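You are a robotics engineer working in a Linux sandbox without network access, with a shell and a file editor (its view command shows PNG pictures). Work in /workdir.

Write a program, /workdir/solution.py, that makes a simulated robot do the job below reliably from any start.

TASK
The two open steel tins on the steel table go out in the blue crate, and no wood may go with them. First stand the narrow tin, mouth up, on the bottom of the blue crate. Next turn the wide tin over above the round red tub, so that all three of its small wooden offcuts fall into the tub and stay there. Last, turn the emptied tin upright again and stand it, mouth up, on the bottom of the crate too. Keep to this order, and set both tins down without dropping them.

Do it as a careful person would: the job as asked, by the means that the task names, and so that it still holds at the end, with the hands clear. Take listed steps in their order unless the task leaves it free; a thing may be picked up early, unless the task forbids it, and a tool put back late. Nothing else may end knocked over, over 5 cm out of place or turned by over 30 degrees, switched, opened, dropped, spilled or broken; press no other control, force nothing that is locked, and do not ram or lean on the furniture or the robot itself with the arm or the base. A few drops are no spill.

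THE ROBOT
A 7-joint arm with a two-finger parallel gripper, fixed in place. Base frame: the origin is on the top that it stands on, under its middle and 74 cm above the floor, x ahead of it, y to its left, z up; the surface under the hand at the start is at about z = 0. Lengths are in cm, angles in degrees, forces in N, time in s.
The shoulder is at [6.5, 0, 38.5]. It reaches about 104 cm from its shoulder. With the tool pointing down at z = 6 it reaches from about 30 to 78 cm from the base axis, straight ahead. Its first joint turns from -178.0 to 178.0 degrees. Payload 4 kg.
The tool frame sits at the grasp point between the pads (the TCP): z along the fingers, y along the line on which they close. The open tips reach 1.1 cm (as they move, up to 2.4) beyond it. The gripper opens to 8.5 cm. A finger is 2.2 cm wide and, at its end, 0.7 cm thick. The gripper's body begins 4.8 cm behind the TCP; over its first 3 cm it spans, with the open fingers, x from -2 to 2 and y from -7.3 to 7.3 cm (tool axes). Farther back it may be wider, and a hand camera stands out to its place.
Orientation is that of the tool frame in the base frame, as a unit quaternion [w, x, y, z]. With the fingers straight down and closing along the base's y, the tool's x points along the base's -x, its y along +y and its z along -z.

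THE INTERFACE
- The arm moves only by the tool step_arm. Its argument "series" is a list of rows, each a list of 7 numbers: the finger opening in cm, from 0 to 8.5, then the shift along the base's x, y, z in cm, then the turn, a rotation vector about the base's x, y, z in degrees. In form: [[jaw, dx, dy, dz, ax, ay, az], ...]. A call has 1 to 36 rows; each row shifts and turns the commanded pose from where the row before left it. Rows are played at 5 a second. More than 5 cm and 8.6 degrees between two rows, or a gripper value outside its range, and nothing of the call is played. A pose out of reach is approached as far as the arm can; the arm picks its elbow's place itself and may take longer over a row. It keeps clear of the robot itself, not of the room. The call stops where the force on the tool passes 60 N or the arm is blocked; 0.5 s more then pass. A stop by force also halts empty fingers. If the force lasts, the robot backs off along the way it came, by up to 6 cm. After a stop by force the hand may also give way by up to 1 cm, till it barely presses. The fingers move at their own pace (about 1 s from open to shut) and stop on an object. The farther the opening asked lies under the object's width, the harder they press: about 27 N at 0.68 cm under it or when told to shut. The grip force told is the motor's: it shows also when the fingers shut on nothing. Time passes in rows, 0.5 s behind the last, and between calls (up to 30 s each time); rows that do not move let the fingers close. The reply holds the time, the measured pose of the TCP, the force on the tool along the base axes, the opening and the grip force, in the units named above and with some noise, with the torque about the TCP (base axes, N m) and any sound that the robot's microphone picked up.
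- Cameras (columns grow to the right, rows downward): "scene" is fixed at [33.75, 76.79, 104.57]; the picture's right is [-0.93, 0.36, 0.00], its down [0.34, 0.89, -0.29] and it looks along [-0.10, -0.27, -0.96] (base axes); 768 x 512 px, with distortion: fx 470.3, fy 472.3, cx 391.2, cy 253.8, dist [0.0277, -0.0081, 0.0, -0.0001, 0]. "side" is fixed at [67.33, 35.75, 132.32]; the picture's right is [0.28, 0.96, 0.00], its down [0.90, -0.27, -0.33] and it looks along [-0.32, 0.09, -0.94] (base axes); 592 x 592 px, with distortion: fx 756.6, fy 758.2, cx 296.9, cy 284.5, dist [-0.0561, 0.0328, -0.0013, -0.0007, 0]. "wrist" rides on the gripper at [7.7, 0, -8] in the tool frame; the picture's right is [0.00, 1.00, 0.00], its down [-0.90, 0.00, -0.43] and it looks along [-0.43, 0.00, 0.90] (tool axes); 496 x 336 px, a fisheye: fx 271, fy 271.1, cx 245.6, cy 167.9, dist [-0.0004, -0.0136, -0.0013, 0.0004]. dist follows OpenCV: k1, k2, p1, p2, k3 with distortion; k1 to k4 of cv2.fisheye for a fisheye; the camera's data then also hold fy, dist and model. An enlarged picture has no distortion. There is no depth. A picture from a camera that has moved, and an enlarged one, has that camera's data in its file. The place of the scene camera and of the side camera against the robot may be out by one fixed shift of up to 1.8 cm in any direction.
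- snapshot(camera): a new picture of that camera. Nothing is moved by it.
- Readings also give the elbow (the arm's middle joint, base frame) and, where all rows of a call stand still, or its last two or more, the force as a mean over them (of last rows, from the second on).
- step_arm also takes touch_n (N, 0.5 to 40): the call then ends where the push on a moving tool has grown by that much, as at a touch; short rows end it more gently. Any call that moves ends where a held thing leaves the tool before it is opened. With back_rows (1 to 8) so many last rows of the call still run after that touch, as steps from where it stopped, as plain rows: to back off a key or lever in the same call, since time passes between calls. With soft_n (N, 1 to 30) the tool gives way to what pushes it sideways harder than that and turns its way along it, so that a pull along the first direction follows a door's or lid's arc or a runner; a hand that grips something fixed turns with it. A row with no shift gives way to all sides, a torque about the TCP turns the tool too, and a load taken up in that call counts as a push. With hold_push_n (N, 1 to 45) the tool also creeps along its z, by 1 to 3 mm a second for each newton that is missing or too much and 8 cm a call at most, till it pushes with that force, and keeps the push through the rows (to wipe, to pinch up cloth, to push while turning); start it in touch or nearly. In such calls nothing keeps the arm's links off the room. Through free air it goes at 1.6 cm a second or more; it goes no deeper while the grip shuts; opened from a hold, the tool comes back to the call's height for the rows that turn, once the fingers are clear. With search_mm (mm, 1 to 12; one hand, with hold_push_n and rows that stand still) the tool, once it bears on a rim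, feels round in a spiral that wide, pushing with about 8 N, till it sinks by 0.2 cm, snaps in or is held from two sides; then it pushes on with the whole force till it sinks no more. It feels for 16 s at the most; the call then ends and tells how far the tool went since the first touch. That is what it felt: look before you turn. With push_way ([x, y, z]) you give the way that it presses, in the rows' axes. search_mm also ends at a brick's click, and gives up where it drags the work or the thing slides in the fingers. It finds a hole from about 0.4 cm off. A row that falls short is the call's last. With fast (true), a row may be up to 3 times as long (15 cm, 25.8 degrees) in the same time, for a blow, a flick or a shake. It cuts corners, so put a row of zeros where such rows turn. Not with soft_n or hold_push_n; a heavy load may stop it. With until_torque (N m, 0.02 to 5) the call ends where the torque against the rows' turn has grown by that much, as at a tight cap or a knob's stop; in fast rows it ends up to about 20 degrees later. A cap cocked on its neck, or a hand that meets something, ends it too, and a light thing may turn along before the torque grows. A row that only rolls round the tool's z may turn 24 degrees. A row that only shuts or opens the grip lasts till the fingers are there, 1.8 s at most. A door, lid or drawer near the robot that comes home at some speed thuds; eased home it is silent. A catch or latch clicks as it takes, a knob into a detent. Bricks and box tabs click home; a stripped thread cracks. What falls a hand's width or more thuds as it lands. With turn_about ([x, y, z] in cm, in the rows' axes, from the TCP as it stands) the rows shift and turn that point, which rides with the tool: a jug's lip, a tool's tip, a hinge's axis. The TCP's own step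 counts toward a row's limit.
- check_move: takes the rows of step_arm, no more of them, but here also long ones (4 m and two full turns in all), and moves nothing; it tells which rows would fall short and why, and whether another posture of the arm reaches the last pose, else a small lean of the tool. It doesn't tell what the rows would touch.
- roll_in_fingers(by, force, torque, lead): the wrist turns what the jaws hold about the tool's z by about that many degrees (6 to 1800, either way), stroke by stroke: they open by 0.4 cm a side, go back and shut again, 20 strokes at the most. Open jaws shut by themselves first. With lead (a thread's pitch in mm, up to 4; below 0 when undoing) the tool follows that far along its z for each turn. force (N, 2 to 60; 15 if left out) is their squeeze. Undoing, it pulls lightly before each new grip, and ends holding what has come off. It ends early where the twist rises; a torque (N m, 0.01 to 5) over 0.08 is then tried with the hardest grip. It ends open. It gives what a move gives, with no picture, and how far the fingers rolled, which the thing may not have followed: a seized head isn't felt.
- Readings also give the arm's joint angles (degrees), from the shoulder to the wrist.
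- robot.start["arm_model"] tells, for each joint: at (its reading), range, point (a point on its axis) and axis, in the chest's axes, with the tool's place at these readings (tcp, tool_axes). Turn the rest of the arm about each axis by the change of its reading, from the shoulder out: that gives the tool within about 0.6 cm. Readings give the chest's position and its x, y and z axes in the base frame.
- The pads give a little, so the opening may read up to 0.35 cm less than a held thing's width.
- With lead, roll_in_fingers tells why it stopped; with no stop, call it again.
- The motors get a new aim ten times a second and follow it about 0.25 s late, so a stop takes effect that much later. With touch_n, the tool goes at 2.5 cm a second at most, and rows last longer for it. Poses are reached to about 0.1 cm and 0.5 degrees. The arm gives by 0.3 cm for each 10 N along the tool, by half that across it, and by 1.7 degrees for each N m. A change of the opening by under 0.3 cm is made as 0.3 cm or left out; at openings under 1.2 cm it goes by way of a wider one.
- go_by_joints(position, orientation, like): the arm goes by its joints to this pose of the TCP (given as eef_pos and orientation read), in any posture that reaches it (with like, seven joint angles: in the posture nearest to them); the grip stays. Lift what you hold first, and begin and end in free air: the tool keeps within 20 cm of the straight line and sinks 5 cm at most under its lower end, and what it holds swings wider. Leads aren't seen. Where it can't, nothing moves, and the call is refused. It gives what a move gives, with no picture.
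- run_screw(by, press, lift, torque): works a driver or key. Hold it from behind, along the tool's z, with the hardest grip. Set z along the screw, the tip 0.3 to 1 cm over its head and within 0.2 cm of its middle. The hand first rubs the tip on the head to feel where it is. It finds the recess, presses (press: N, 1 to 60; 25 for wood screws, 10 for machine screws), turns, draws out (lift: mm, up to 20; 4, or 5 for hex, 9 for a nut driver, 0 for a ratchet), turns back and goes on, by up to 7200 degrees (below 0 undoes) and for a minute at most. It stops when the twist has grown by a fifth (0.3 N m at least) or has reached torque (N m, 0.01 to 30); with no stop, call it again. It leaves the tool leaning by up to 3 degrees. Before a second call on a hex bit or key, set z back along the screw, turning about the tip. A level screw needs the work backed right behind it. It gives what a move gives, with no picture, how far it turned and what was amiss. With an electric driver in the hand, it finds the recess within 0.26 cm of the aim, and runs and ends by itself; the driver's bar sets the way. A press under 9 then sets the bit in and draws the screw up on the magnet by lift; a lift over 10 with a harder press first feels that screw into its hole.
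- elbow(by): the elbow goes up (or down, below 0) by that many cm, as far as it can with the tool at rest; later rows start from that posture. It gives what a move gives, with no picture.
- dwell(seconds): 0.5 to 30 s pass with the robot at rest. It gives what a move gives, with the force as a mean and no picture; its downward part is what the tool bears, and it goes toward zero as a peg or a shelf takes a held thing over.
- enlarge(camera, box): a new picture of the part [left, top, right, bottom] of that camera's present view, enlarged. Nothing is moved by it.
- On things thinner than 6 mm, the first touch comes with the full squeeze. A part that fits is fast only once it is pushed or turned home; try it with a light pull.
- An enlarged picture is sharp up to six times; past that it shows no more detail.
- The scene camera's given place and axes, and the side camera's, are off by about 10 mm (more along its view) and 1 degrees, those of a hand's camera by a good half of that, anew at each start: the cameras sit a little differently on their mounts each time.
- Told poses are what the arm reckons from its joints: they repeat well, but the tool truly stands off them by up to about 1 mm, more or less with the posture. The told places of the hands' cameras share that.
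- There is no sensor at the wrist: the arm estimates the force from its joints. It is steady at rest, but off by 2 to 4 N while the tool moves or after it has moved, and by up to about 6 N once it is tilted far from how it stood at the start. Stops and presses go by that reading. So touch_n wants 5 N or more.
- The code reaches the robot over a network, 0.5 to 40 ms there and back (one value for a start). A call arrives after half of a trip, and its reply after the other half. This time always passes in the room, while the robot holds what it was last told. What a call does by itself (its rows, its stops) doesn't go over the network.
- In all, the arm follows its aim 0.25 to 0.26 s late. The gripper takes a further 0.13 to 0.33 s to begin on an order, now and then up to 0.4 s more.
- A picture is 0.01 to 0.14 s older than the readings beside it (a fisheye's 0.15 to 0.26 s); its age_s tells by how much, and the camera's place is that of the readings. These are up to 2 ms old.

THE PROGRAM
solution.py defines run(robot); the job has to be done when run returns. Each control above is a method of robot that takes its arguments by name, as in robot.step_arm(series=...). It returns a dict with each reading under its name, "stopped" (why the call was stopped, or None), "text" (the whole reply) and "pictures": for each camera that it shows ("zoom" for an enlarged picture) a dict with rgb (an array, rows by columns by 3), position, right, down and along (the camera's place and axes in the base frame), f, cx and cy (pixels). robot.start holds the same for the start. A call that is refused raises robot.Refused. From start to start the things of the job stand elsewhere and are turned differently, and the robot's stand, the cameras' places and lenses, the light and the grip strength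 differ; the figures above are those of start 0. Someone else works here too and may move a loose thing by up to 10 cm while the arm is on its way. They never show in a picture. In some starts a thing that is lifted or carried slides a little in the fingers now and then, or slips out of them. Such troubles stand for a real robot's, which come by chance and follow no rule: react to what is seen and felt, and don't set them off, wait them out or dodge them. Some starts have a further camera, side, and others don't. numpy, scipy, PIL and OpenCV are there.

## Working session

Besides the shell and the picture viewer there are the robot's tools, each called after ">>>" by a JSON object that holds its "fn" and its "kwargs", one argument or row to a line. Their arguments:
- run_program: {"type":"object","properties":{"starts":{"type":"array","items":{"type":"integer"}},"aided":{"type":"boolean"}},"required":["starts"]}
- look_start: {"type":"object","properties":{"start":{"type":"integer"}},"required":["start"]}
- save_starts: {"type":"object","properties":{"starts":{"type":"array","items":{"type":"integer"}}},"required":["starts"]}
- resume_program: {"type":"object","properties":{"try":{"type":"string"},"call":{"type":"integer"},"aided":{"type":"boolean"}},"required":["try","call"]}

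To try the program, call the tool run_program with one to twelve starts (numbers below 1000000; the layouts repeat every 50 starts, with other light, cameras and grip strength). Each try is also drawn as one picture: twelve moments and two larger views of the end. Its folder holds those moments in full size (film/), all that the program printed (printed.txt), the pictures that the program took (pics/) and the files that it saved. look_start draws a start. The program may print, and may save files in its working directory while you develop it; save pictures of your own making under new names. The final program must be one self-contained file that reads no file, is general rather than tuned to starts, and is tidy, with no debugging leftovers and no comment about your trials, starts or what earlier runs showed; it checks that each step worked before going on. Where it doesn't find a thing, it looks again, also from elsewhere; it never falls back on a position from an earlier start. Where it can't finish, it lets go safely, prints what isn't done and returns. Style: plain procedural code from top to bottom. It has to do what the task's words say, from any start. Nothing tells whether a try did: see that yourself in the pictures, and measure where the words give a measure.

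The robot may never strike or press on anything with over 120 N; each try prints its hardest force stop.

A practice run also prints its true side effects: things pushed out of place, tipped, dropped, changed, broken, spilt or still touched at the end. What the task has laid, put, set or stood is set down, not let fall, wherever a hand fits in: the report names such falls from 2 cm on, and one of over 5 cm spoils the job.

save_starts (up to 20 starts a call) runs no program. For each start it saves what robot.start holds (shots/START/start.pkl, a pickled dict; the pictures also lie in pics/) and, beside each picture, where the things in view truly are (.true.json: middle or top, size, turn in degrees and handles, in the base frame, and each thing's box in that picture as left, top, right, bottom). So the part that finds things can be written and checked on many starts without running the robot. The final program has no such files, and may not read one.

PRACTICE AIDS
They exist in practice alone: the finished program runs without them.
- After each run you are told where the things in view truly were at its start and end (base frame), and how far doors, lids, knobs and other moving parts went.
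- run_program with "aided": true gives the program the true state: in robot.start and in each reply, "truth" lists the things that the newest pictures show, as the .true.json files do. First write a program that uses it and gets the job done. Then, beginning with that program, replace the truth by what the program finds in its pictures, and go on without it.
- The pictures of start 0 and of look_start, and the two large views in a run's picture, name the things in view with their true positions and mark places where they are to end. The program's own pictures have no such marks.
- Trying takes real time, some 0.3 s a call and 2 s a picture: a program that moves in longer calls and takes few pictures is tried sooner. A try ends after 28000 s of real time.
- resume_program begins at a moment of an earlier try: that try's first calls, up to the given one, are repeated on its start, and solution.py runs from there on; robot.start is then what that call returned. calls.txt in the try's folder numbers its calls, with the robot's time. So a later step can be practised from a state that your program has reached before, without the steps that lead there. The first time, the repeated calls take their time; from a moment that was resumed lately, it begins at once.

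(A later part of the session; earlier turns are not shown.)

```bash
cd /workdir && ls -la . parts runs && cat parts/a_head.py && cat parts/b_plan.py
```

```text
.:
total 68
drwxr-xr-x  7 agent agent 4096 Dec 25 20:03 .
drwxr-xr-x 22 root  root  4096 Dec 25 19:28 ..
-rw-r--r--  1 agent agent  800 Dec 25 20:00 dbg.py
-rw-r--r--  1 agent agent 1618 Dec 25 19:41 geo.py
-rw-r--r--  1 agent agent 1984 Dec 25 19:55 iktest.py
-rw-r--r--  1 agent agent  678 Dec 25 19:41 mont.py
drwxr-xr-x  2 agent agent 4096 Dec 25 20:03 parts
drwxr-xr-x  2 agent agent 4096 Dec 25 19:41 pics
-rw-r--r--  1 agent agent 1293 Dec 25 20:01 plantest.py
drwxr-xr-x  9 agent agent 4096 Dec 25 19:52 runs
-rw-r--r--  1 agent agent  934 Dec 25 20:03 seetest.py
drwxr-xr-x 42 agent agent 4096 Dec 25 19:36 shots
-rw-r--r--  1 agent agent 4217 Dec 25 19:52 solution.py
drwxr-xr-x  3 agent agent 4096 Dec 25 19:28 start0
-rw-r--r--  1 agent agent  785 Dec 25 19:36 summ.py
-rw-r--r--  1 agent agent  480 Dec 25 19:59 truthworld.py

parts:
total 48
drwxr-xr-x 2 agent agent  4096 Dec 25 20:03 .
drwxr-xr-x 7 agent agent  4096 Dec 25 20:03 ..
-rw-r--r-- 1 agent agent  1403 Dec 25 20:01 a_head.py
-rw-r--r-- 1 agent agent 17666 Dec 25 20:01 b_plan.py
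-rw-r--r-- 1 agent agent   168 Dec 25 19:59 c_base.py
-rw-r--r-- 1 agent agent  8650 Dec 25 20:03 d_see.py

runs:
total 36
drwxr-xr-x 9 agent agent 4096 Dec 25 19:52 .
drwxr-xr-x 7 agent agent 4096 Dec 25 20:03 ..
drwxr-xr-x 4 agent agent 4096 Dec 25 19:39 003_start0
drwxr-xr-x 4 agent agent 4096 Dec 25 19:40 004_start0
drwxr-xr-x 4 agent agent 4096 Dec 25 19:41 005_start0
drwxr-xr-x 4 agent agent 4096 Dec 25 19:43 006_start0
drwxr-xr-x 4 agent agent 4096 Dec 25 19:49 007_start0
drwxr-xr-x 4 agent agent 4096 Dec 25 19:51 008_start3
drwxr-xr-x 4 agent agent 4096 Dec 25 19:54 009_start3
"""Stand the narrow tin in the crate, empty the wide tin into the tub, stand it in the crate too.

Lengths are in cm and angles in degrees, in the robot's base frame.  A pose is a position and a
rotation matrix; a route is an array of each.  All that is known is kept in one dict, `job`.
"""
import itertools

import cv2
import numpy as np
from scipy.optimize import least_squares
from scipy.spatial.transform import Rotation

UP = np.array([0.0, 0.0, 1.0])

# Sizes of the things.
RADIUS = {"narrow": 3.5, "wide": 5.0, "tub": 6.2}
HEIGHT = {"narrow": 9.0, "wide": 7.5, "tub": 5.1, "crate": 17.0}
CRATE_OUTSIDE = np.array([20.0, 15.0])
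CRATE_INSIDE = np.array([18.1, 13.1])
CRATE_FLOOR = 1.2
# Key desk, display and conduit of the control panel as boxes (low corner, high corner).  Their
# frame has its origin under the first green key and its x along the row of keys.
PANEL_BOXES = [((-4.5, -5, -50), (39.5, 15, 10.5)), ((-2, 5, -50), (39.5, 15, 14)),
               ((-4.5, 15, -50), (39.5, 23, 27)), ((6, 16, 0), (17, 36, 300))]
# The robot's own plate, column and camera post.
STAND_BOXES = [((-12, -20, -50), (12.5, 20, 10)), ((1, -5, 0), (11, 5, 44)), ((-9, 11, 0), (-3, 18, 300))]

CARRY_Z = 30.0          # height of the TCP at which a held tin clears the crate
AMPLE = 3.0             # slack beyond which a route is no better
LEAST = 0.6             # slack under which a route is not taken


# ---------------------------------------------------------------- geometry

def spin(angle):
    """Rotation about the vertical."""
    return Rotation.from_rotvec(np.multiply.outer(angle, UP), degrees=True).as_matrix()


def wrap(angle):
    return (angle + 180.0) % 360.0 - 180.0


def bearing(v):
    return np.degrees(np.arctan2(v[..., 1], v[..., 0]))


def rotvec(R):
    return Rotation.from_matrix(R.reshape(-1, 3, 3)).as_rotvec().reshape(R.shape[:-1])


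def rotmat(v):
    return Rotation.from_rotvec(v.reshape(-1, 3)).as_matrix().reshape(v.shape + (3,))


def transposed(R):
    return np.swapaxes(R, -1, -2)


def leaning(heading, lean):
    """Tool pointing down, its tips swung by `lean` towards `heading`, the camera on the upper side."""
    return spin(heading) @ rotmat(np.array([0.0, np.radians(-lean), 0.0])) @ np.diag([1.0, -1.0, -1.0])


def heading_of(R):
    return bearing(R[..., 1]) + 90.0


def placed(frame, points):
    """Points of a thing that stands at frame = (x, y, turn), in the base frame."""
    return points @ spin(frame[2]).T + [frame[0], frame[1], 0.0]


def within(frame, points):
    """Points of the base frame, in the frame of a thing that stands at (x, y, turn)."""
    return (points - [frame[0], frame[1], 0.0]) @ spin(frame[2])


def circle(radius, z, count):
    a = np.arange(count) * 2 * np.pi / count
    return np.column_stack([radius * np.cos(a), radius * np.sin(a), np.full(count, z)])


# ---------------------------------------------------------------- model of the arm

def read_arm(start):
    """The arm's joint points and axes with all joints at zero."""
    model = start["arm_model"]
    chest = np.array(start["chest axes"], float)
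    points = np.array(model["point"] + [model["tcp"]]) @ chest + start["chest position"]
    axes = np.array(model["axis"]) @ chest
    axes /= np.linalg.norm(axes, axis=1, keepdims=True)
    tool = (np.array(model["tool_axes"]) @ chest).T
    for j, angle in enumerate(model["at"]):
        R = rotmat(-np.radians(angle) * axes[j])
        points[j + 1:] = (points[j + 1:] - points[j]) @ R.T + points[j]
        axes[j + 1:] = axes[j + 1:] @ R.T
        tool = R @ tool
    length = lambda a, b: np.linalg.norm(points[a] - points[b])
    return {"points": points, "axes": axes, "tool": tool, "range": np.array(model["range"]),
            "skew": np.array([np.cross(np.eye(3), a) for a in axes]),
            "shoulder": np.append(points[0, :2], points[1, 2]),
            "reach": length(1, 3) + length(3, 5), "hand": length(5, 7)}


def forward(arm, q):
    """Joint points (the last is the TCP), joint axes and tool rotation for rows of joint angles."""
    sin, cos = np.sin(np.radians(q))[..., None, None], np.cos(np.radians(q))[..., None, None]
    turns = np.eye(3) + sin * arm["skew"] + (1 - cos) * (arm["skew"] @ arm["skew"])
    points, axes, R = [np.tile(arm["points"][0], (len(q), 1))], [], np.eye(3)
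    for j in range(7):
        R = R @ turns[:, j]
        axes.append(R @ arm["axes"][j])
        points.append(points[j] + R @ (arm["points"][j + 1] - arm["points"][j]))
    return np.stack(points, 1), np.stack(axes, 1), R @ arm["tool"]


def follow(arm, q, P, R):
    """Joint angles and joint points along routes, taken with the least joint motion as the arm does."""
    angles, places = [], []
    points, axes, tool = forward(arm, q)
    for k in range(P.shape[1]):
        J = np.concatenate([np.cross(axes, points[:, 7:] - points[:, :7]) / 100, axes], 2)
        turn = np.cross(transposed(tool), transposed(R[:, k])).sum(1) / 2
        error = np.concatenate([(P[:, k] - points[:, 7]) / 100, turn], 1)
        step = J @ np.linalg.solve(transposed(J) @ J + 2e-5 * np.eye(6), error[..., None])
        q = q + np.degrees(step[..., 0])
        points, axes, tool = forward(arm, q)
        angles.append(q)
        places.append(points)
    return np.stack(angles, 1), np.stack(places, 1)


def hand_balls(opening):
    """Balls (x, y, z, radius) in the tool frame that cover the hand and its camera."""
    half = opening / 2
    tip = np.sqrt(5.75 ** 2 - (half - 0.57) ** 2) - 3.3
    knuckle = np.array([0, half + 1.7, tip - 4.7, 1.5])
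    link = np.array([0, 5.0 + 0.12 * opening, -6.3 - 0.24 * opening, 1.4])
    side = np.array([(0, half + 0.4, tip - 0.9, 1.2), (0, half + 0.4, tip - 2.7, 1.2), knuckle,
                     (knuckle + link) / 2, link, (0, 2.2, -7, 2.2), (5.7, 2.8, -15.3, 2.3)])
    middle = [(0, 0, z, 4.0) for z in (-11.5, -14, -16.5, -19, -21.5, -24)]
    middle += [(0, 0, -27.5, 5.0), (0, 0, -31, 5.8), (-4, 0, -10.2, 2.7), (8.1, 0, -10, 2.6), (5.7, 0, -15.3, 2.3)]
    return np.vstack([side, side * [1, -1, 1, 1], middle])


# ---------------------------------------------------------------- room around the hand

def box_distance(points, low, high):
    d = np.maximum(np.subtract(low, points), np.subtract(points, high))
    outside = np.maximum(d, 0)
    return np.sqrt(np.einsum("...i,...i", outside, outside))


def free_space(world, points, ignore=()):
    """Distance from points to the nearest known thing."""
    d = np.full(points.shape[:-1], np.inf) if "table" in ignore else points[..., 2].copy()
    local = np.abs(within(world["crate"], points))
    inward = np.minimum(CRATE_INSIDE[0] - local[..., 0], CRATE_INSIDE[1] - local[..., 1])
    outward = np.hypot(np.maximum(local[..., 0] - CRATE_OUTSIDE[0], 0), np.maximum(local[..., 1] - CRATE_OUTSIDE[1], 0))
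    d = np.minimum(d, np.hypot(np.maximum(inward, outward), np.maximum(points[..., 2] - HEIGHT["crate"], 0)))
    for name in RADIUS:
        if name in world and name not in ignore:
            x, y, foot = world[name]
            across = np.hypot(points[..., 0] - x, points[..., 1] - y) - RADIUS[name]
            d = np.minimum(d, np.hypot(np.maximum(across, 0), np.maximum(points[..., 2] - foot - HEIGHT[name], 0)))
    if "panel" in world:
        local = within(world["panel"], points)
        for low, high in PANEL_BOXES:
            d = np.minimum(d, box_distance(local, low, high))
    return d


def pose_slack(job, P, R, grip, held):
    """How far poses keep the hand, and the tin if it is held, from things and from the end of reach."""
    arm, world = job["arm"], job["world"]
    balls = hand_balls(grip["open"])
    centres = P[..., None, :] + balls[:, :3] @ transposed(R)
    slack = (free_space(world, centres, [grip["tin"]]) - balls[:, 3]).min(-1)
    if held:
        rings = np.vstack([circle(RADIUS[grip["tin"]], -f * HEIGHT[grip["tin"]], 12) for f in (0, 1)])
        rings = P[..., None, :] + (grip["rim"] + rings @ grip["axes"].T) @ transposed(R)
        slack = np.minimum(slack, free_space(world, rings, [grip["tin"], "table"]).min(-1) + 0.5)
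    stretch = np.linalg.norm(P - arm["hand"] * R[..., 2] - arm["shoulder"], axis=-1)
    return np.minimum(slack, np.minimum(1.5 * (arm["reach"] - stretch), (stretch - 24) / 2))


def arm_slack(job, q, P, R):
    """How far the joints and the arm's links stay from their limits along routes; also the joint angles."""
    arm = job["arm"]
    angles, points = follow(arm, q, P, R)
    margin = np.minimum(angles - arm["range"][:, 0], arm["range"][:, 1] - angles).min(-1)
    slack = np.minimum(np.minimum(margin, angles[..., 1] + 10) / 5, (points[:, :, 3, 2] - 24) / 4)
    slack = np.minimum(slack, 5 - 2 * np.linalg.norm(points[:, :, 7] - P, axis=-1))
    elbow, wrist, shoulder = (points[:, ::2, None, j] for j in (3, 5, 1))
    along = np.linspace(0, 1, 5)[:, None]
    links = np.concatenate([elbow + (wrist - elbow) * along, elbow + (shoulder - elbow) * along[1:] * 0.6], 2)
    room = free_space(job["world"], links)
    for low, high in STAND_BOXES:
        room = np.minimum(room, box_distance(links, low, high))
    slack[:, ::2] = np.minimum(slack[:, ::2], room.min(2) - 5.5)
    return slack, angles


def least_slack(slack):
    """The least slack along routes.  A tight spot at the start is forgiven while the route leaves it."""
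    first = slack[:, :2].min(1, keepdims=True)
    leaving = (slack > first - 0.3) & (np.arange(slack.shape[1]) < 10)
    return np.where(leaving, AMPLE, slack).min(1)


# ---------------------------------------------------------------- routes

def shares(distance, angle):
    """Fractions that cut a move into steps that one row can make."""
    count = int(max(np.max(distance) / 3.0, np.max(angle) / 6.0)) + 1
    return np.arange(1, count + 1) / count


def straight(P0, R0, P1, R1):
    """Straight routes between rows of poses."""
    turn = rotvec(R1 @ transposed(R0))
    t = shares(np.linalg.norm(P1 - P0, axis=1), np.degrees(np.linalg.norm(turn, axis=1)))[:, None]
    return P0[:, None] + (P1 - P0)[:, None] * t, rotmat(turn[:, None] * t) @ R0[:, None]


def swing(arm, q, P0, R0, P1, R1):
    """Routes that swing round the base and turn the hand the way that its last joint allows."""
    V0, V1 = P0 - arm["shoulder"], P1 - arm["shoulder"]
    r0, r1 = np.hypot(V0[:, 0], V0[:, 1]), np.hypot(V1[:, 0], V1[:, 1])
    b0, b1, h0, h1 = bearing(V0), bearing(V1), heading_of(R0), heading_of(R1)
    twist = q[:, 4] + q[:, 6]
    turn = b1 - b0 + wrap(h1 - b1) - (twist + wrap(h0 - b0 - twist))
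    own0 = spin(-h0) @ R0
    tip = rotvec(spin(-h1) @ R1 @ transposed(own0))
    arc = np.radians(b1 - b0) * np.maximum(r0, r1)
    t = shares(np.sqrt(arc ** 2 + (r1 - r0) ** 2 + (P1 - P0)[:, 2] ** 2), np.hypot(turn, np.degrees(np.linalg.norm(tip, axis=1))))
    mix = lambda a, b: a[:, None] + (b - a)[:, None] * t
    r, b = mix(r0, r1), np.radians(mix(b0, b1))
    P = np.stack([r * np.cos(b), r * np.sin(b), mix(V0[:, 2], V1[:, 2])], -1) + arm["shoulder"]
    return P, rotmat(np.radians(mix(h0, h0 + turn))[..., None] * UP) @ rotmat(tip[:, None] * t[:, None]) @ own0[:, None]


def joined(*routes):
    return np.concatenate([r[0] for r in routes], 1), np.concatenate([r[1] for r in routes], 1)


def transfer(arm, q, P0, R0, P1, R1):
    """Routes that rise to the height of their goals and swing across to them."""
    above = np.column_stack([P0[:, :2], np.maximum(P0[:, 2], P1[:, 2])])
    return joined(straight(P0, R0, above, R0), swing(arm, q, above, R0, P1, R1))


def extend(job, plans, goals, grip, held):
    """Extends plans by one more stage and keeps the best few that differ.

    `goals` are alternative routes (P, R, worth) for the stage; each is reached by a transfer.
    """
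    GP, GR, worth = goals
    own = np.minimum(pose_slack(job, GP[:, ::-2], GR[:, ::-2], grip, held).min(1), AMPLE)
    usable = [g for g in np.argsort(-(own + worth), kind="stable")[:80] if own[g] > LEAST]
    if not plans or not usable:
        return []
    i, g = (a.ravel() for a in np.meshgrid(np.arange(len(plans)), usable))
    q, P0, R0, slack, merit = (np.array([plan[key] for plan in plans])[i] for key in ("q", "P", "R", "slack", "merit"))
    way = transfer(job["arm"], q, P0, R0, GP[g, 0], GR[g, 0])
    P, R = joined(way, (GP[g, 1:], GR[g, 1:])) if GP.shape[1] > 1 else way
    along, angles = arm_slack(job, q, P, R)
    steps = way[0].shape[1]
    along[:, :steps] = np.minimum(along[:, :steps], pose_slack(job, *way, grip, held))
    slack = np.minimum(np.minimum(slack, own[g]), least_slack(along))
    merit = merit + worth[g] - np.linalg.norm(np.diff(angles, axis=1), axis=2).sum(1) / 1000
    kept = []
    for n in np.argsort(-(slack + merit)):
        alike = any(np.linalg.norm(angles[n, -1] - plan["q"]) < 30 for plan in kept)
        if slack[n] > LEAST and not alike and len(kept) < 4:
            kept.append({"q": angles[n, -1], "P": P[n, -1], "R": R[n, -1], "slack": slack[n], "merit": merit[n],
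                         "stages": plans[i[n]]["stages"] + [(GP[g[n]], GR[g[n]])]})
    return kept


def from_here(job):
    P, R = tool_pose(job)
    return [{"q": np.array(job["reading"]["joint angles"], float), "P": P, "R": R, "slack": AMPLE, "merit": 0.0, "stages": []}]


# ---------------------------------------------------------------- grips and goals

HEADINGS = np.arange(-180.0, 180.0, 12.0)
POUR_TILTS = np.arange(0.0, 151.0, 5.0)


def make_grip(tin, side, lean):
    """A way to hold a tin: round its outside (side 0), or by its wall on either side of the hand (1, -1).

    "rim" is the middle of the tin's mouth and "axes" the tin's own frame, both in the tool frame.
    """
    axes = leaning(0.0, lean).T
    if side == 0:
        return {"tin": tin, "open": 8.5, "width": 2 * RADIUS[tin], "axes": axes, "rim": axes @ [0, 0, 2.2]}
    depth = 1.4 * (np.cos(np.radians(lean)) - np.sin(np.radians(lean))) - 0.15
    rim = [np.sin(np.radians(lean)), side * (RADIUS[tin] - 0.2), depth]
    return {"tin": tin, "open": 0.6 * RADIUS[tin] + 0.3, "width": 0.7, "axes": axes, "rim": axes @ rim}


def grips_for(tin):
    """The grips for a tin, the preferred ones first.  The wide tin needs a leaning hand to be poured."""
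    if tin == "wide":
        return [[make_grip(tin, side, lean) for side in (1, -1)] for lean in (40, 34, 46, 28)]
    round_it = [[make_grip(tin, 0, lean)] for lean in (15, 25, 5, 35, 45, 52, 58, 64)]
    return round_it + [[make_grip(tin, side, lean) for side in (1, -1)] for lean in (10, 25, 35, 45)]


def upright_poses(grip, foot, heading):
    """Poses of the hand that have the gripped tin upright with its foot at `foot`."""
    R = spin(heading) @ grip["axes"].T
    return foot + UP * HEIGHT[grip["tin"]] - R @ grip["rim"], R


def descents(P, R):
    """Routes straight down to poses from the carrying height."""
    above = np.column_stack([P[:, :2], np.full(len(P), CARRY_Z)])
    return joined((above[:, None], R[:, None]), straight(above, R, P, R))


def pick_goals(job, grip, headings=HEADINGS):
    return *descents(*upright_poses(grip, job["world"][grip["tin"]], headings)), np.zeros(len(headings))


def pour_route(grip, slant, twist, start_z):
    """A route that rolls the tin over, the pinched wall upward and the lowest lip just above a tub at the origin.

    `slant` is how far round the tin the pinch stays from the side when the offcuts slide out, and
    `twist` how far the hand's heading is from its final one at the start.
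    """
    t = np.radians(POUR_TILTS)[:, None]
    side = np.sign((grip["axes"].T @ grip["rim"])[1])
    high = np.radians(np.interp(POUR_TILTS, [0, 40, 95, 150], [80, 80, slant, 0.6 * slant]))
    rising = np.column_stack([-np.cos(high), -side * np.sin(high), np.zeros(len(t))])
    tin = rotmat(np.cross(rising, UP) * t)
    tin = spin(np.interp(POUR_TILTS, [0, 90], [twist, 0]) - bearing(tin @ grip["axes"][2])) @ tin
    R = tin @ grip["axes"].T
    lip = R @ grip["rim"] - RADIUS["wide"] * np.einsum("kij,kj->ki", tin, rising)
    outward = np.einsum("kij,kj->ki", tin, UP * np.sin(t) - rising * np.cos(t))
    P = outward * np.interp(POUR_TILTS, [0, 80], [3, -2.5])[:, None] - lip
    P[:, 2] += HEIGHT["tub"] + 1.6 + HEIGHT["wide"] * np.maximum(np.cos(t[:, 0]), 0)
    balls = hand_balls(grip["open"])
    centres = P[:, None] + balls[:, :3] @ transposed(R)
    over_tub = np.hypot(centres[..., 0], centres[..., 1]) < RADIUS["tub"] + balls[:, 3] + 2
    lift = (balls[:, 3] + 2.6 + HEIGHT["tub"] * over_tub - centres[..., 2]).max(1)
    P[:, 2] += np.maximum.accumulate(np.maximum(lift, 0))
    P[:, 2] = np.maximum(P[:, 2], np.interp(POUR_TILTS, [0, 45, 90], [start_z, start_z, 10]))
    return P, R, lift[np.searchsorted(POUR_TILTS, 120)]


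def pour_goals(job, grip):
    """Ways to turn the tin over above the tub and upright again."""
    goals = []
    turns = spin(HEADINGS)[:, None]
    for slant, twist, start_z in itertools.product((40, 20, 65), (0, -40, 40), (17.0, CARRY_Z)):
        P, R, lift = pour_route(grip, slant, twist, start_z)
        P, R = np.concatenate([P, P[-2::-1] + UP]), np.concatenate([R, R[-2::-1]])
        worth = -0.3 * max(lift, 0) - abs(slant - 40) / 100 - abs(twist) / 400 - start_z / 200
        goals.append((job["world"]["tub"] + (turns @ P[..., None])[..., 0], turns @ R, np.full(len(HEADINGS), worth)))
    return [np.concatenate(part) for part in zip(*goals)]


def place_goals(job, grip):
    """For each heading a spot on the crate's bottom; the narrow tin leaves the middle to the wide one."""
    room = CRATE_INSIDE - RADIUS[grip["tin"]] - 1.5
    x, y = np.meshgrid(np.linspace(-room[0], room[0], 17), np.linspace(-room[1], room[1], 11))
    spots = placed(job["world"]["crate"], np.column_stack([x.ravel(), y.ravel(), np.full(x.size, CRATE_FLOOR)]))
    P, R = upright_poses(grip, spots[:, None], HEADINGS)
    slack = pose_slack(job, P, R, grip, True)
    worth = np.hypot(x, y).ravel() / 15 if grip["tin"] == "narrow" else np.zeros(x.size)
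    best = np.argmax(np.minimum(slack, AMPLE) + 0.02 * slack + worth[:, None], 0)
    return *descents(P[best, np.arange(len(HEADINGS))], R), worth[best]


def plan_carry(job, plans, grip):
    """Extends plans that end with a tin in the hand to the end of that tin's errand."""
    if plans and grip["tin"] == "wide" and not job["poured"]:
        plans = extend(job, plans, pour_goals(job, grip), grip, True)
    return plans and extend(job, plans, place_goals(job, grip), grip, True)


def plan_errand(job, tin):
    """Chooses a grip with which the tin's whole errand can be done; returns it and its plan."""
    best, best_score = None, -np.inf
    for rank, grips in enumerate(grips_for(tin)):
        for grip in grips:
            plans = plan_carry(job, extend(job, from_here(job), pick_goals(job, grip), grip, False), grip)
            score = plans[0]["slack"] + 0.3 * plans[0]["merit"] - 0.05 * rank if plans else -np.inf
            if score > best_score:
                best, best_score = (grip, plans[0]), score
        if best and best[1]["slack"] > 2.0:
            break
    return best
```

```bash
cd /workdir && cat parts/c_base.py parts/d_see.py seetest.py plantest.py truthworld.py geo.py mont.py solution.py
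```

```text
def tool_pose(job):
    w, x, y, z = job["reading"]["orientation"]
    return np.array(job["reading"]["eef_pos"], float), Rotation.from_quat([x, y, z, w]).as_matrix()

# ---------------------------------------------------------------- pictures

def project(view, fix, points):
    """Pixels of points; `fix` is the shift and turn of the camera against its told place."""
    axes = view["axes"] @ Rotation.from_rotvec(fix[3:], degrees=True).as_matrix()
    x, y, z = np.moveaxis((points - view["position"] - view["axes"] @ fix[:3]) @ axes, -1, 0)
    k, r = view["dist"], np.hypot(x, y) + 1e-9
    angle = np.minimum(np.arctan2(r, z), 1.3)
    if view["model"] == "fisheye":
        scale = angle * np.polyval([k[3], k[2], k[1], k[0], 1], angle ** 2) / r
        u, v = x * scale, y * scale
    else:
        t = np.tan(np.minimum(angle, 0.95))
        a, b, radial = x * t / r, y * t / r, np.polyval([k[4], k[1], k[0], 1], t * t)
        u = a * radial + 2 * k[2] * a * b + k[3] * (t * t + 2 * a * a)
        v = b * radial + 2 * k[3] * a * b + k[2] * (t * t + 2 * b * b)
    return np.stack([view["cx"] + view["f"] * u, view["cy"] + view["fy"] * v], -1)


def sample(image, pixels):
    """Values of an image at pixels; NaN outside it."""
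    flat = pixels.reshape(-1, 2).astype(np.float32)
    padded = np.resize(flat, (len(flat) // 1000 + 1, 1000, 2))
    values = cv2.remap(image, padded, None, cv2.INTER_LINEAR, borderValue=np.nan)
    return values.ravel()[:len(flat)].reshape(pixels.shape[:-1])


def hidden_by_robot(job, view):
    """The pixels of a picture that the hand and the arm cover."""
    fix, (P, R) = job["fix"][view["camera"]], tool_pose(job)
    balls = hand_balls(max(job["reading"]["opening"], 0.0))
    if view["camera"] == "wrist":
        balls = balls[balls[:, 2] > -6.9]
        balls = np.column_stack([P + balls[:, :3] @ R.T, balls[:, 3] + 0.15])
    else:
        joints = forward(job["arm"], np.array([job["reading"]["joint angles"]], float))[0][0]
        links = np.vstack([np.linspace(joints[a], joints[b], 12) for a, b in ((0, 1), (1, 3), (3, 5))])
        balls = np.vstack([np.column_stack([P + balls[:, :3] @ R.T, balls[:, 3] + 1]), np.column_stack([links, np.full(len(links), 5.0)])])
    mask = np.zeros(view["rgb"].shape[:2], np.uint8)
    shell = np.vstack([circle(np.cos(a), np.sin(a), 10) for a in (-1.2, -0.6, 0, 0.6, 1.2)])
    for pixels in project(view, fix, balls[:, None, :3] + balls[:, None, 3:] * shell):
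        cv2.fillConvexPoly(mask, cv2.convexHull(pixels.astype(np.int32)), 1)
    return mask > 0


def make_view(job, camera, picture):
    """A picture with the colour measures that tell the things apart; NaN where the robot is in the way."""
    view = dict(picture, camera=camera, axes=np.column_stack([picture[key] for key in ("right", "down", "along")]))
    rgb = cv2.GaussianBlur(picture["rgb"].astype(np.float32), (0, 0), 0.7)
    rgb[hidden_by_robot(job, view)] = np.nan
    r, g, b = np.moveaxis(rgb, -1, 0)
    total = r + g + b + 30
    view.update(dark=-np.log(total), red=(r - np.maximum(g, b)) / total, blue=(b - np.maximum(r, 0.9 * g)) / total,
                green=(g - np.maximum(r, b)) / total, warm=(np.minimum(r, 1.15 * g) - b) / total)
    return view


# ---------------------------------------------------------------- finding things

# For each thing: the measure that drops across its outline, and by how much at least.
EDGES = {"narrow": ("dark", 0.6), "wide": ("dark", 0.2), "tub": ("red", 0.15), "crate": ("blue", 0.07)}


def outline(name, pose, eye):
    """Points on a thing's outline as seen from `eye`, and their outward directions, in its own frame."""
    if name == "crate":
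        t = np.linspace(-0.85, 0.85, 14)
        normals = np.repeat([[1.0, 0, 0], [-1, 0, 0], [0, 1, 0], [0, -1, 0]], len(t), 0)
        points = (normals + np.tile(t, 4)[:, None] * np.cross(UP, normals)) * np.append(CRATE_OUTSIDE, 0)
        facing = np.sum((within(pose, eye) - points) * normals, 1) > 0.05 * eye[2]
        return points + np.where(facing[:, None], -0.8 * normals, UP * (HEIGHT[name] - 0.4)), normals
    normals = circle(1.0, 0.0, 48)
    if name == "tub":
        normals = normals[normals @ (eye - pose) < RADIUS[name] + 0.2 * eye[2]]
    return normals * (RADIUS[name] - (0.05 if name == "tub" else 0.15)) + UP * HEIGHT[name], normals


def in_base(name, poses, points):
    """Points of a thing's own frame for rows of its poses: (x, y, turn) of the crate, (x, y, z) of the others."""
    poses = np.asarray(poses)[..., None, :]
    if name == "crate":
        return points @ transposed(spin(poses[..., 0, 2])) + poses * [1, 1, 0]
    return points + poses


def match(view, fix, name, poses, gap):
    """For rows of poses: how well the thing's outline shows there (0 to 1), and what part of it is in view."""
    measure, drop = EDGES[name]
    points, normals = outline(name, poses[len(poses) // 2], view["position"])
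    inner, outer = (sample(view[measure], project(view, fix, in_base(name, poses, points + s * normals))) for s in (-gap, gap))
    step = np.clip((inner - outer) / drop, -1, 1)
    seen = np.isfinite(step).mean(1)
    return np.nansum(step, 1) / len(points) / np.maximum(seen, 0.55), seen


def grid_round(name, pose, span, step, turn_span):
    shifts = np.arange(-int(span / step), int(span / step) + 1) * step
    turns = np.arange(-int(turn_span / 3 / step), int(turn_span / 3 / step) + 1) * 3 * step if name == "crate" else [0.0]
    return pose + np.stack(np.meshgrid(shifts, shifts, turns), -1).reshape(-1, 3)


def trace(view, fix, name, pose, width):
    """Where the outline truly runs near its expected place: its points, their pixels and the pixel normals."""
    measure, drop = EDGES[name]
    points, normals = outline(name, pose, view["position"])
    at, out, ahead = (project(view, fix, in_base(name, pose, points + d)) for d in (0, width * normals, 0.1 * np.cross(UP, normals)))
    across = (ahead - at)[:, ::-1] * [1, -1]
    across /= np.linalg.norm(across, axis=1, keepdims=True) + 1e-9
    reach = np.sum((out - at) * across, 1)
    offsets = (np.sign(reach) * np.maximum(np.abs(reach), 2.0))[:, None] * np.linspace(-1, 1, 41)
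    line = at[:, None] + offsets[..., None] * across[:, None]
    nudge = (np.sign(reach)[:, None] * across)[:, None]
    fall = sample(view[measure], line - nudge) - sample(view[measure], line + nudge)
    best = np.argmax(np.nan_to_num(fall), 1)
    each = np.arange(len(points))
    good = np.isfinite(fall).all(1) & (fall[each, best] > 0.25 * drop) & (best % 40 > 0)
    return {"name": name, "view": view, "points": points[good], "pixels": line[each, best][good], "across": across[good]}


def misfit(sighting, fix, pose):
    """Distances in pixels between a traced outline and the thing at a pose."""
    pixels = project(sighting["view"], fix, in_base(sighting["name"], pose, sighting["points"]))
    return np.sum((pixels - sighting["pixels"]) * sighting["across"], 1)


def free_part(name):
    """Which of a pose's three numbers are measured."""
    return np.array([1.0, 1.0, 1.0 if name == "crate" else 0.0])


def refine(view, fix, name, pose):
    """Fits a thing's pose to its outline in one picture."""
    for width in (1.6, 0.8, 0.5) if name == "crate" else (0.7, 0.4):
        sighting = trace(view, fix, name, pose, width)
        cost = lambda d: np.concatenate([misfit(sighting, fix, pose + d * free_part(name)), 0.3 * d])
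        pose = pose + least_squares(cost, np.zeros(3), loss="cauchy", f_scale=1.0).x * free_part(name)
    score, seen = match(view, fix, name, pose[None], 0.6 if name == "crate" else 0.35)
    tight = np.sum(np.abs(misfit(sighting, fix, pose)) < 1.5) / max(seen[0] * len(outline(name, pose, view["position"])[0]), 1)
    return dict(sighting, pose=pose, score=score[0], seen=seen[0], tight=tight)


def inside(view, fix, name, pose, measure):
    """A measure's values over the mouth of a tin or of the tub."""
    disc = np.vstack([circle(f * RADIUS[name], HEIGHT[name], int(60 * f)) for f in np.arange(0.1, 0.9, 0.1)])
    values = sample(view[measure], project(view, fix, pose + disc))
    return values[np.isfinite(values)]


def candidates(view, fix, name, pose, span, turn_span, count):
    """The best places for a thing within `span` of a pose, each fitted to the picture."""
    step = {"crate": 1.5, "tub": 0.8}.get(name, 0.4)
    poses = grid_round(name, pose, span, step, turn_span)
    score = np.concatenate([match(view, fix, name, part, step * 1.1)[0] for part in np.array_split(poses, len(poses) // 4000 + 1)])
    found = []
    for _ in range(count):
        best = poses[np.argmax(score)]
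        if score.max() > 0.3:
            found.append(refine(view, fix, name, best))
        score[np.linalg.norm((poses - best) * [1, 1, 0.2], axis=1) < 1.5 + step] = -1
    return found

import sys,time,numpy as np
from truthworld import *
exec(''.join(open('parts/'+f).read() for f in('a_head.py','b_plan.py','c_base.py','d_see.py')))
if __name__=='__main__':
  for i in map(int,sys.argv[1:]):
    s,w,T=load_start(i)
    job={'arm':read_arm(s),'world':w,'reading':s,'fix':{c:np.zeros(6) for c in s['pictures']}}
    for c,p in s['pictures'].items():
        v=make_view(job,c,p); fix=np.zeros(6); out='%2d %5s'%(i,c)
        for n in('narrow','wide','tub','crate'):
            f=candidates(v,fix,n,w[n],12,30,3)
            f.sort(key=lambda f:-f['score'])
            if not f: out+=' | '+'-'*32; continue
            b=f[0]; d=b['pose']-w[n]
            o=[x['score'] for x in f if np.linalg.norm((x['pose']-b['pose'])[:2])>1.5]
            out+=' | %4.1f %4.1f s%.2f v%.1f t%.2f o%.2f'%(d[0],d[1],b['score'],b['seen'],b['tight'],o[0] if o else 0)+(' %4.1f'%d[2] if n=='crate' else '')
        print(out,flush=True)
import sys,time,numpy as np
from truthworld import *
exec(open('parts/a_head.py').read()+open('parts/b_plan.py').read()+open('parts/c_base.py').read())
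PAN={0:(34,19.5,-90),39:(34,19.5,-90),14:(37.8,-10.2,-135),16:(37.8,-10.2,-135),17:(37.8,-10.2,-135),29:(37.8,-10.2,-135),31:(37.8,-10.2,-135)}
def setq(job,q):
    pts,_,R=forward(job['arm'],q[None]); x,y,z,w=Rotation.from_matrix(R[0]).as_quat()
    job['reading']={'joint angles':q,'eef_pos':pts[0,7],'orientation':[w,x,y,z]}
def desc(job,g,p):
    lean=np.degrees(np.arccos(-g['axes'][2,2])); side=(g['axes'].T@g['rim'])[1]
    return 'lean %2.0f side %2.0f slack %.1f d='%(lean,np.sign(round(side)),p['slack'])+','.join('%4.0f/%2.0f'%(wrap(heading_of(s[1][0])-bearing(s[0][0]-job['arm']['shoulder'])),s[0][0,2]) for s in p['stages'])
if __name__=='__main__':
  for i in map(int,sys.argv[1:]):
    s,w,T=load_start(i)
    if i in PAN: w['panel']=np.array(PAN[i])
    job={'arm':read_arm(s),'world':w,'reading':s,'poured':False}
    out='%2d'%i
    for tin in('narrow','wide'):
        t=time.time(); b=plan_errand(job,tin)
        if not b: out+=' NONE'; break
        g,p=b; out+=' | '+desc(job,g,p)+' %.1fs'%(time.time()-t)
        w[tin]=p['P']+p['R']@g['rim']-UP*HEIGHT[tin]; setq(job,p['q'])
    print(out,p['q'].round(),flush=True)
import pickle,json,glob,numpy as np
def load_start(i):
    s=pickle.load(open(f'/workdir/shots/{i}/start.pkl','rb'))
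    T={}
    for f in glob.glob(f'/workdir/shots/{i}/pics/*.true.json'):
        for t in json.load(open(f))['things']: T.setdefault(t['name'],t)
    w={k:np.array(T[n]['centre'][:2]+[0.]) for k,n in(('narrow','screw tin'),('wide','offcut tin'),('tub','red kit tub'))}
    w['crate']=np.array(T['good crate']['top'][:2]+[T['good crate']['yaw']])
    return s,w,T
import numpy as np, cv2, json, pickle
from scipy.spatial.transform import Rotation as Rot
def load(path):
    c=json.load(open(path.replace('.png','.json')))
    c={k:(np.array(v,float) if isinstance(v,list) else v) for k,v in c.items()}
    c['rgb']=cv2.imread(path)[:,:,::-1].copy(); return c
def proj(c,P):
    P=np.asarray(P,float); d=P-c['position']
    x,y,z=d@c['right'],d@c['down'],d@c['along']
    k=c.get('dist'); m=c.get('model')
    if m=='fisheye':
        r=np.hypot(x,y)+1e-9; t=np.arctan2(r,z); td=t*(1+k[0]*t**2+k[1]*t**4+k[2]*t**6+k[3]*t**8); u,v=x/r*td,y/r*td
    else:
        u,v=x/z,y/z
        if m=='radial':
            r2=u*u+v*v; s=1+k[0]*r2+k[1]*r2**2+k[4]*r2**3
            u,v=u*s+2*k[2]*u*v+k[3]*(r2+2*u*u), v*s+k[2]*(r2+2*v*v)+2*k[3]*u*v
    return np.stack([c['cx']+c['f']*u,c['cy']+c.get('fy',c['f'])*v],-1)
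def rect(c,o,ex,ey,xr,yr,s,grid=5):
    xs=np.arange(xr[0],xr[1],1/s); ys=np.arange(yr[0],yr[1],1/s)
    P=np.array(o)+xs[None,:,None]*np.array(ex)+ys[:,None,None]*np.array(ey)
    uv=proj(c,P).astype(np.float32)
    im=cv2.remap(c['rgb'][:,:,::-1],uv[...,0],uv[...,1],cv2.INTER_LINEAR).copy()
    if grid:
        for x in range(int(np.ceil(xr[0]/grid))*grid,int(xr[1]),grid):
            cv2.line(im,(int((x-xr[0])*s),0),(int((x-xr[0])*s),im.shape[0]),(0,255,255),1); cv2.putText(im,str(x),(int((x-xr[0])*s)+2,12),0,.45,(0,0,255),1)
        for y in range(int(np.ceil(yr[0]/grid))*grid,int(yr[1]),grid):
            cv2.line(im,(0,int((y-yr[0])*s)),(im.shape[1],int((y-yr[0])*s)),(0,255,255),1); cv2.putText(im,str(y),(2,int((y-yr[0])*s)-2),0,.45,(0,0,255),1)
    return im
import sys,cv2,numpy as np
def mont(files,out,cols=3,w=600,h=None):
    ims=[cv2.imread(f) if isinstance(f,str) else f for f in files]
    h=h or max(int(i.shape[0]*w/i.shape[1]) for i in ims)
    o=[]
    for i in ims:
        s=min(w/i.shape[1],h/i.shape[0]); j=cv2.resize(i,None,fx=s,fy=s,interpolation=cv2.INTER_AREA if s<1 else cv2.INTER_CUBIC)
        c=np.zeros((h,w,3),np.uint8); c[:j.shape[0],:j.shape[1]]=j[:h,:w]; o.append(c)
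    while len(o)%cols: o.append(np.zeros((h,w,3),np.uint8))
    cv2.imwrite(out,np.vstack([np.hstack(o[k:k+cols]) for k in range(0,len(o),cols)]))
if __name__=='__main__':
    mont(sys.argv[4:],sys.argv[1],int(sys.argv[2]),int(sys.argv[3]))
import numpy as np, time, pickle
from scipy.spatial.transform import Rotation as Rot
UP=np.array([0,0,1.]); S=np.array([6,0,38.5]); L1,L2,L3=42.08,31.44,30.95
def turn(axis,a):
    return Rot.from_rotvec(np.multiply.outer(np.asarray(a,float),np.asarray(axis,float)),degrees=True).as_matrix()
def ik(p,R,flip):
    w=p-L3*R[:,2]-S; d=np.linalg.norm(w)
    q1=np.degrees(np.arctan2(w[1],w[0])); q4=np.degrees(np.arccos(np.clip((d*d-L1*L1-L2*L2)/(2*L1*L2),-1,1)))
    q2=np.degrees(np.arctan2(np.hypot(w[0],w[1]),w[2])-np.arctan2(L2*np.sin(np.radians(q4)),L1+L2*np.cos(np.radians(q4))))
    M=(turn(UP,q1)@turn([0,1,0],q2+q4)).T@R@turn(UP,180)
    q6=flip*np.degrees(np.arccos(M[2,2])); q5=-np.degrees(np.arctan2(flip*M[1,2],flip*M[0,2])); q7=-np.degrees(np.arctan2(flip*M[2,1],-flip*M[2,0]))
    return np.array([q1,q2,0,q4,q5,q6,q7])
def pose(r):
    w,x,y,z=r['orientation']
    return np.array(r['eef_pos'],float),Rot.from_quat([x,y,z,w]).as_matrix()
def quat(R):
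    x,y,z,w=Rot.from_matrix(R).as_quat(); return [w,x,y,z]
def lean(az,al):
    h=np.array([np.cos(np.radians(az)),np.sin(np.radians(az)),0]); a=np.radians(al)
    z=-(np.sin(a)*h+np.cos(a)*UP); x=-(np.cos(a)*h-np.sin(a)*UP)
    return np.column_stack([x,np.cross(z,x),z])
def show(tag,r,p=None):
    print(tag,r['time_s'],r['stopped'],None if p is None else np.round(np.array(r['eef_pos'])-p,1),np.round(r['joint angles']),'ik',ik(*pose(r),1).round(),r['opening'],r['text'][r['text'].find('chest axes')+60:][-80:]); return
    print(tag,r['time_s'],r['stopped'],r['eef_pos'],None if p is None else np.round(np.array(r['eef_pos'])-p,2),r['joint angles'],'F',r['ft_force'],r['ft_torque'],'o',r['opening'],r['grasp_force'],[l for l in r['text'].split('\n') if 'sound' in l or 'heard' in l])
def path(robot,r,poses,jaw,step=3,ang=6,**k):
    p0,R0=pose(r); rows=[]
    for p,R in poses:
        d=p-p0; v=Rot.from_matrix(R@R0.T).as_rotvec(degrees=True); n=int(max(np.linalg.norm(d)/step,np.linalg.norm(v)/ang))+1
        rows+=[[jaw,*(d/n),*(v/n)]]*n; p0,R0=p,R
    for i in range(0,len(rows),36):
        r=robot.step_arm(series=rows[i:i+36],**k); show('rows',r,p0)
    return r
def joints(robot,p,R,flip):
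    q=ik(p,R,flip); print('like',q.round(1)); t=time.time()
    r=robot.go_by_joints(position=list(p),orientation=quat(R),like=list(q)); show('joints %.1fs'%(time.time()-t),r,p); return r
def tell(robot,cam='wrist'):
    s=robot.snapshot(camera=cam)
    print('   ',[(t['name'][:8],t['centre'],t.get('tilt')) for t in s['truth'] if 'offcut' in t['name']], file=open('log.txt','a'))
def run(robot):
    r=robot.start
    W=np.array([70.5,26.3,0]);T=np.array([62.2,-5.8,0])
    p0,R0=pose(r)
    r=path(robot,r,[(p0,turn(UP,-np.sign(r['joint angles'][6])*k*30)@R0) for k in range(1,5)],8.5,ang=8)
    AL=40; R=lean(-110,AL); side=SIDE
    e1=-R[:,2]*[1,1,0]; e1/=np.linalg.norm(e1); e2=side*R[:,1]
    p=W+4.8*e2+0.7*e1+[0,0,7.5+0.0]
    r=path(robot,r,[(p+[0,0,23],R)],3.0); print(ik(*pose(r),1).round())
    r=path(robot,r,[(p+[0,0,8],R)],3.0); tell(robot); print(ik(*pose(r),1).round())
    r=path(robot,r,[(p,R)],3.0,step=1,touch_n=8)
    r=robot.step_arm(series=[[0,0,0,0,0,0,0]]*2); show('shut',r); tell(robot)
    r=path(robot,r,[(p+[0,0,15],R)],0,step=2); tell(robot)
    Rg=R.copy()
    poses=[]
    az=-125
    for th in list(range(0,151,5)):
        psi=np.radians(np.interp(th,[0,60,110,150],[80,80,35,25])); u=np.cos(psi)*e1+np.sin(psi)*e2
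        A=turn(np.cross(u,UP),th)
        b=A@(-Rg[:,2]); A=turn(UP,az-np.degrees(np.arctan2(b[1],b[0])))@A
        lip=A@(-5*u-4.8*e2-.7*e1); way=A@(-u*np.cos(np.radians(th))+UP*np.sin(np.radians(th))); 
        z=6.8+7.5*max(0,np.cos(np.radians(th))); z=max(z,7.5+lip[2]+31*(A@Rg[:,2])[2],4+lip[2]-(A@Rg@[8,0,-10])[2])
        poses.append((T-2.5*way+[0,0,z]-lip,A@Rg))
        print(th,poses[-1][0].round(1),round(z,1),ik(*poses[-1],1).round(0)) if th%30==0 else 0
    r=path(robot,r,[(poses[0][0]+[0,0,8],poses[0][1])],0)
    r=path(robot,r,poses[:19],0); tell(robot)
    for k in (21,23,25,27,31):
        r=path(robot,r,poses[k-(2 if k<31 else 4):k],0,ang=3); print((k-1)*5); tell(robot)
    r=path(robot,r,[(a+[0,0,4],b) for a,b in poses[::-1]],0); tell(robot); tell(robot,'side')
SIDE=-1
```

```bash
cd /workdir && python3 mont.py /tmp/m1.png 4 480 $(for i in 0 1 2 3 4 5 6 7 8 9 10 11; do ls shots/$i/pics/*scene.png; done) && ls shots/*/pics/*side.png | wc -l; ls shots/0/pics; cat shots/0/pics/000_scene.true.json | head -c 2500
```

```text
40
000_scene.json
000_scene.png
000_scene.true.json
000_side.json
000_side.png
000_side.true.json
000_wrist.json
000_wrist.png
000_wrist.true.json
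{"time_s": 0.0, "things": [{"name": "screw tin", "centre": [49.9, 43.4, 4.5], "size": [7.0, 6.8, 9.0], "yaw": 12.0, "tilt": 0, "foot_top_z": [0.0, 9.0], "box": [246, 240, 288, 282]}, {"name": "good crate", "top": [34.8, 75.0, 1.2], "size": [36.2, 26.2], "yaw": -116.0}, {"name": "offcut tin", "centre": [26.7, 39.6, 3.8], "size": [10.0, 9.8, 7.5], "yaw": 148.0, "tilt": 0, "foot_top_z": [0.0, 7.5], "box": [339, 187, 384, 238]}, {"name": "red kit tub", "centre": [1.6, 62.1, 2.5], "size": [12.4, 12.1, 5.1], "yaw": -158.0, "tilt": 0, "foot_top_z": [0.0, 5.1], "box": [476, 239, 533, 294]}, {"name": "beech offcut", "centre": [28.2, 41.1, 1.1], "size": [4.0, 1.8, 1.4], "yaw": 148.0, "tilt": 0, "foot_top_z": [0.4, 1.8], "box": [350, 220, 369, 229]}, {"name": "beech offcut", "centre": [26.7, 39.6, 1.1], "size": [4.0, 1.8, 1.4], "yaw": 148.0, "tilt": 0, "foot_top_z": [0.4, 1.8], "box": [354, 212, 373, 225]}, {"name": "beech offcut", "centre": [25.2, 38.1, 1.1], "size": [4.0, 1.8, 1.4], "yaw": 148.0, "tilt": 0, "foot_top_z": [0.4, 1.8], "box": [358, 204, 377, 216]}]}
```

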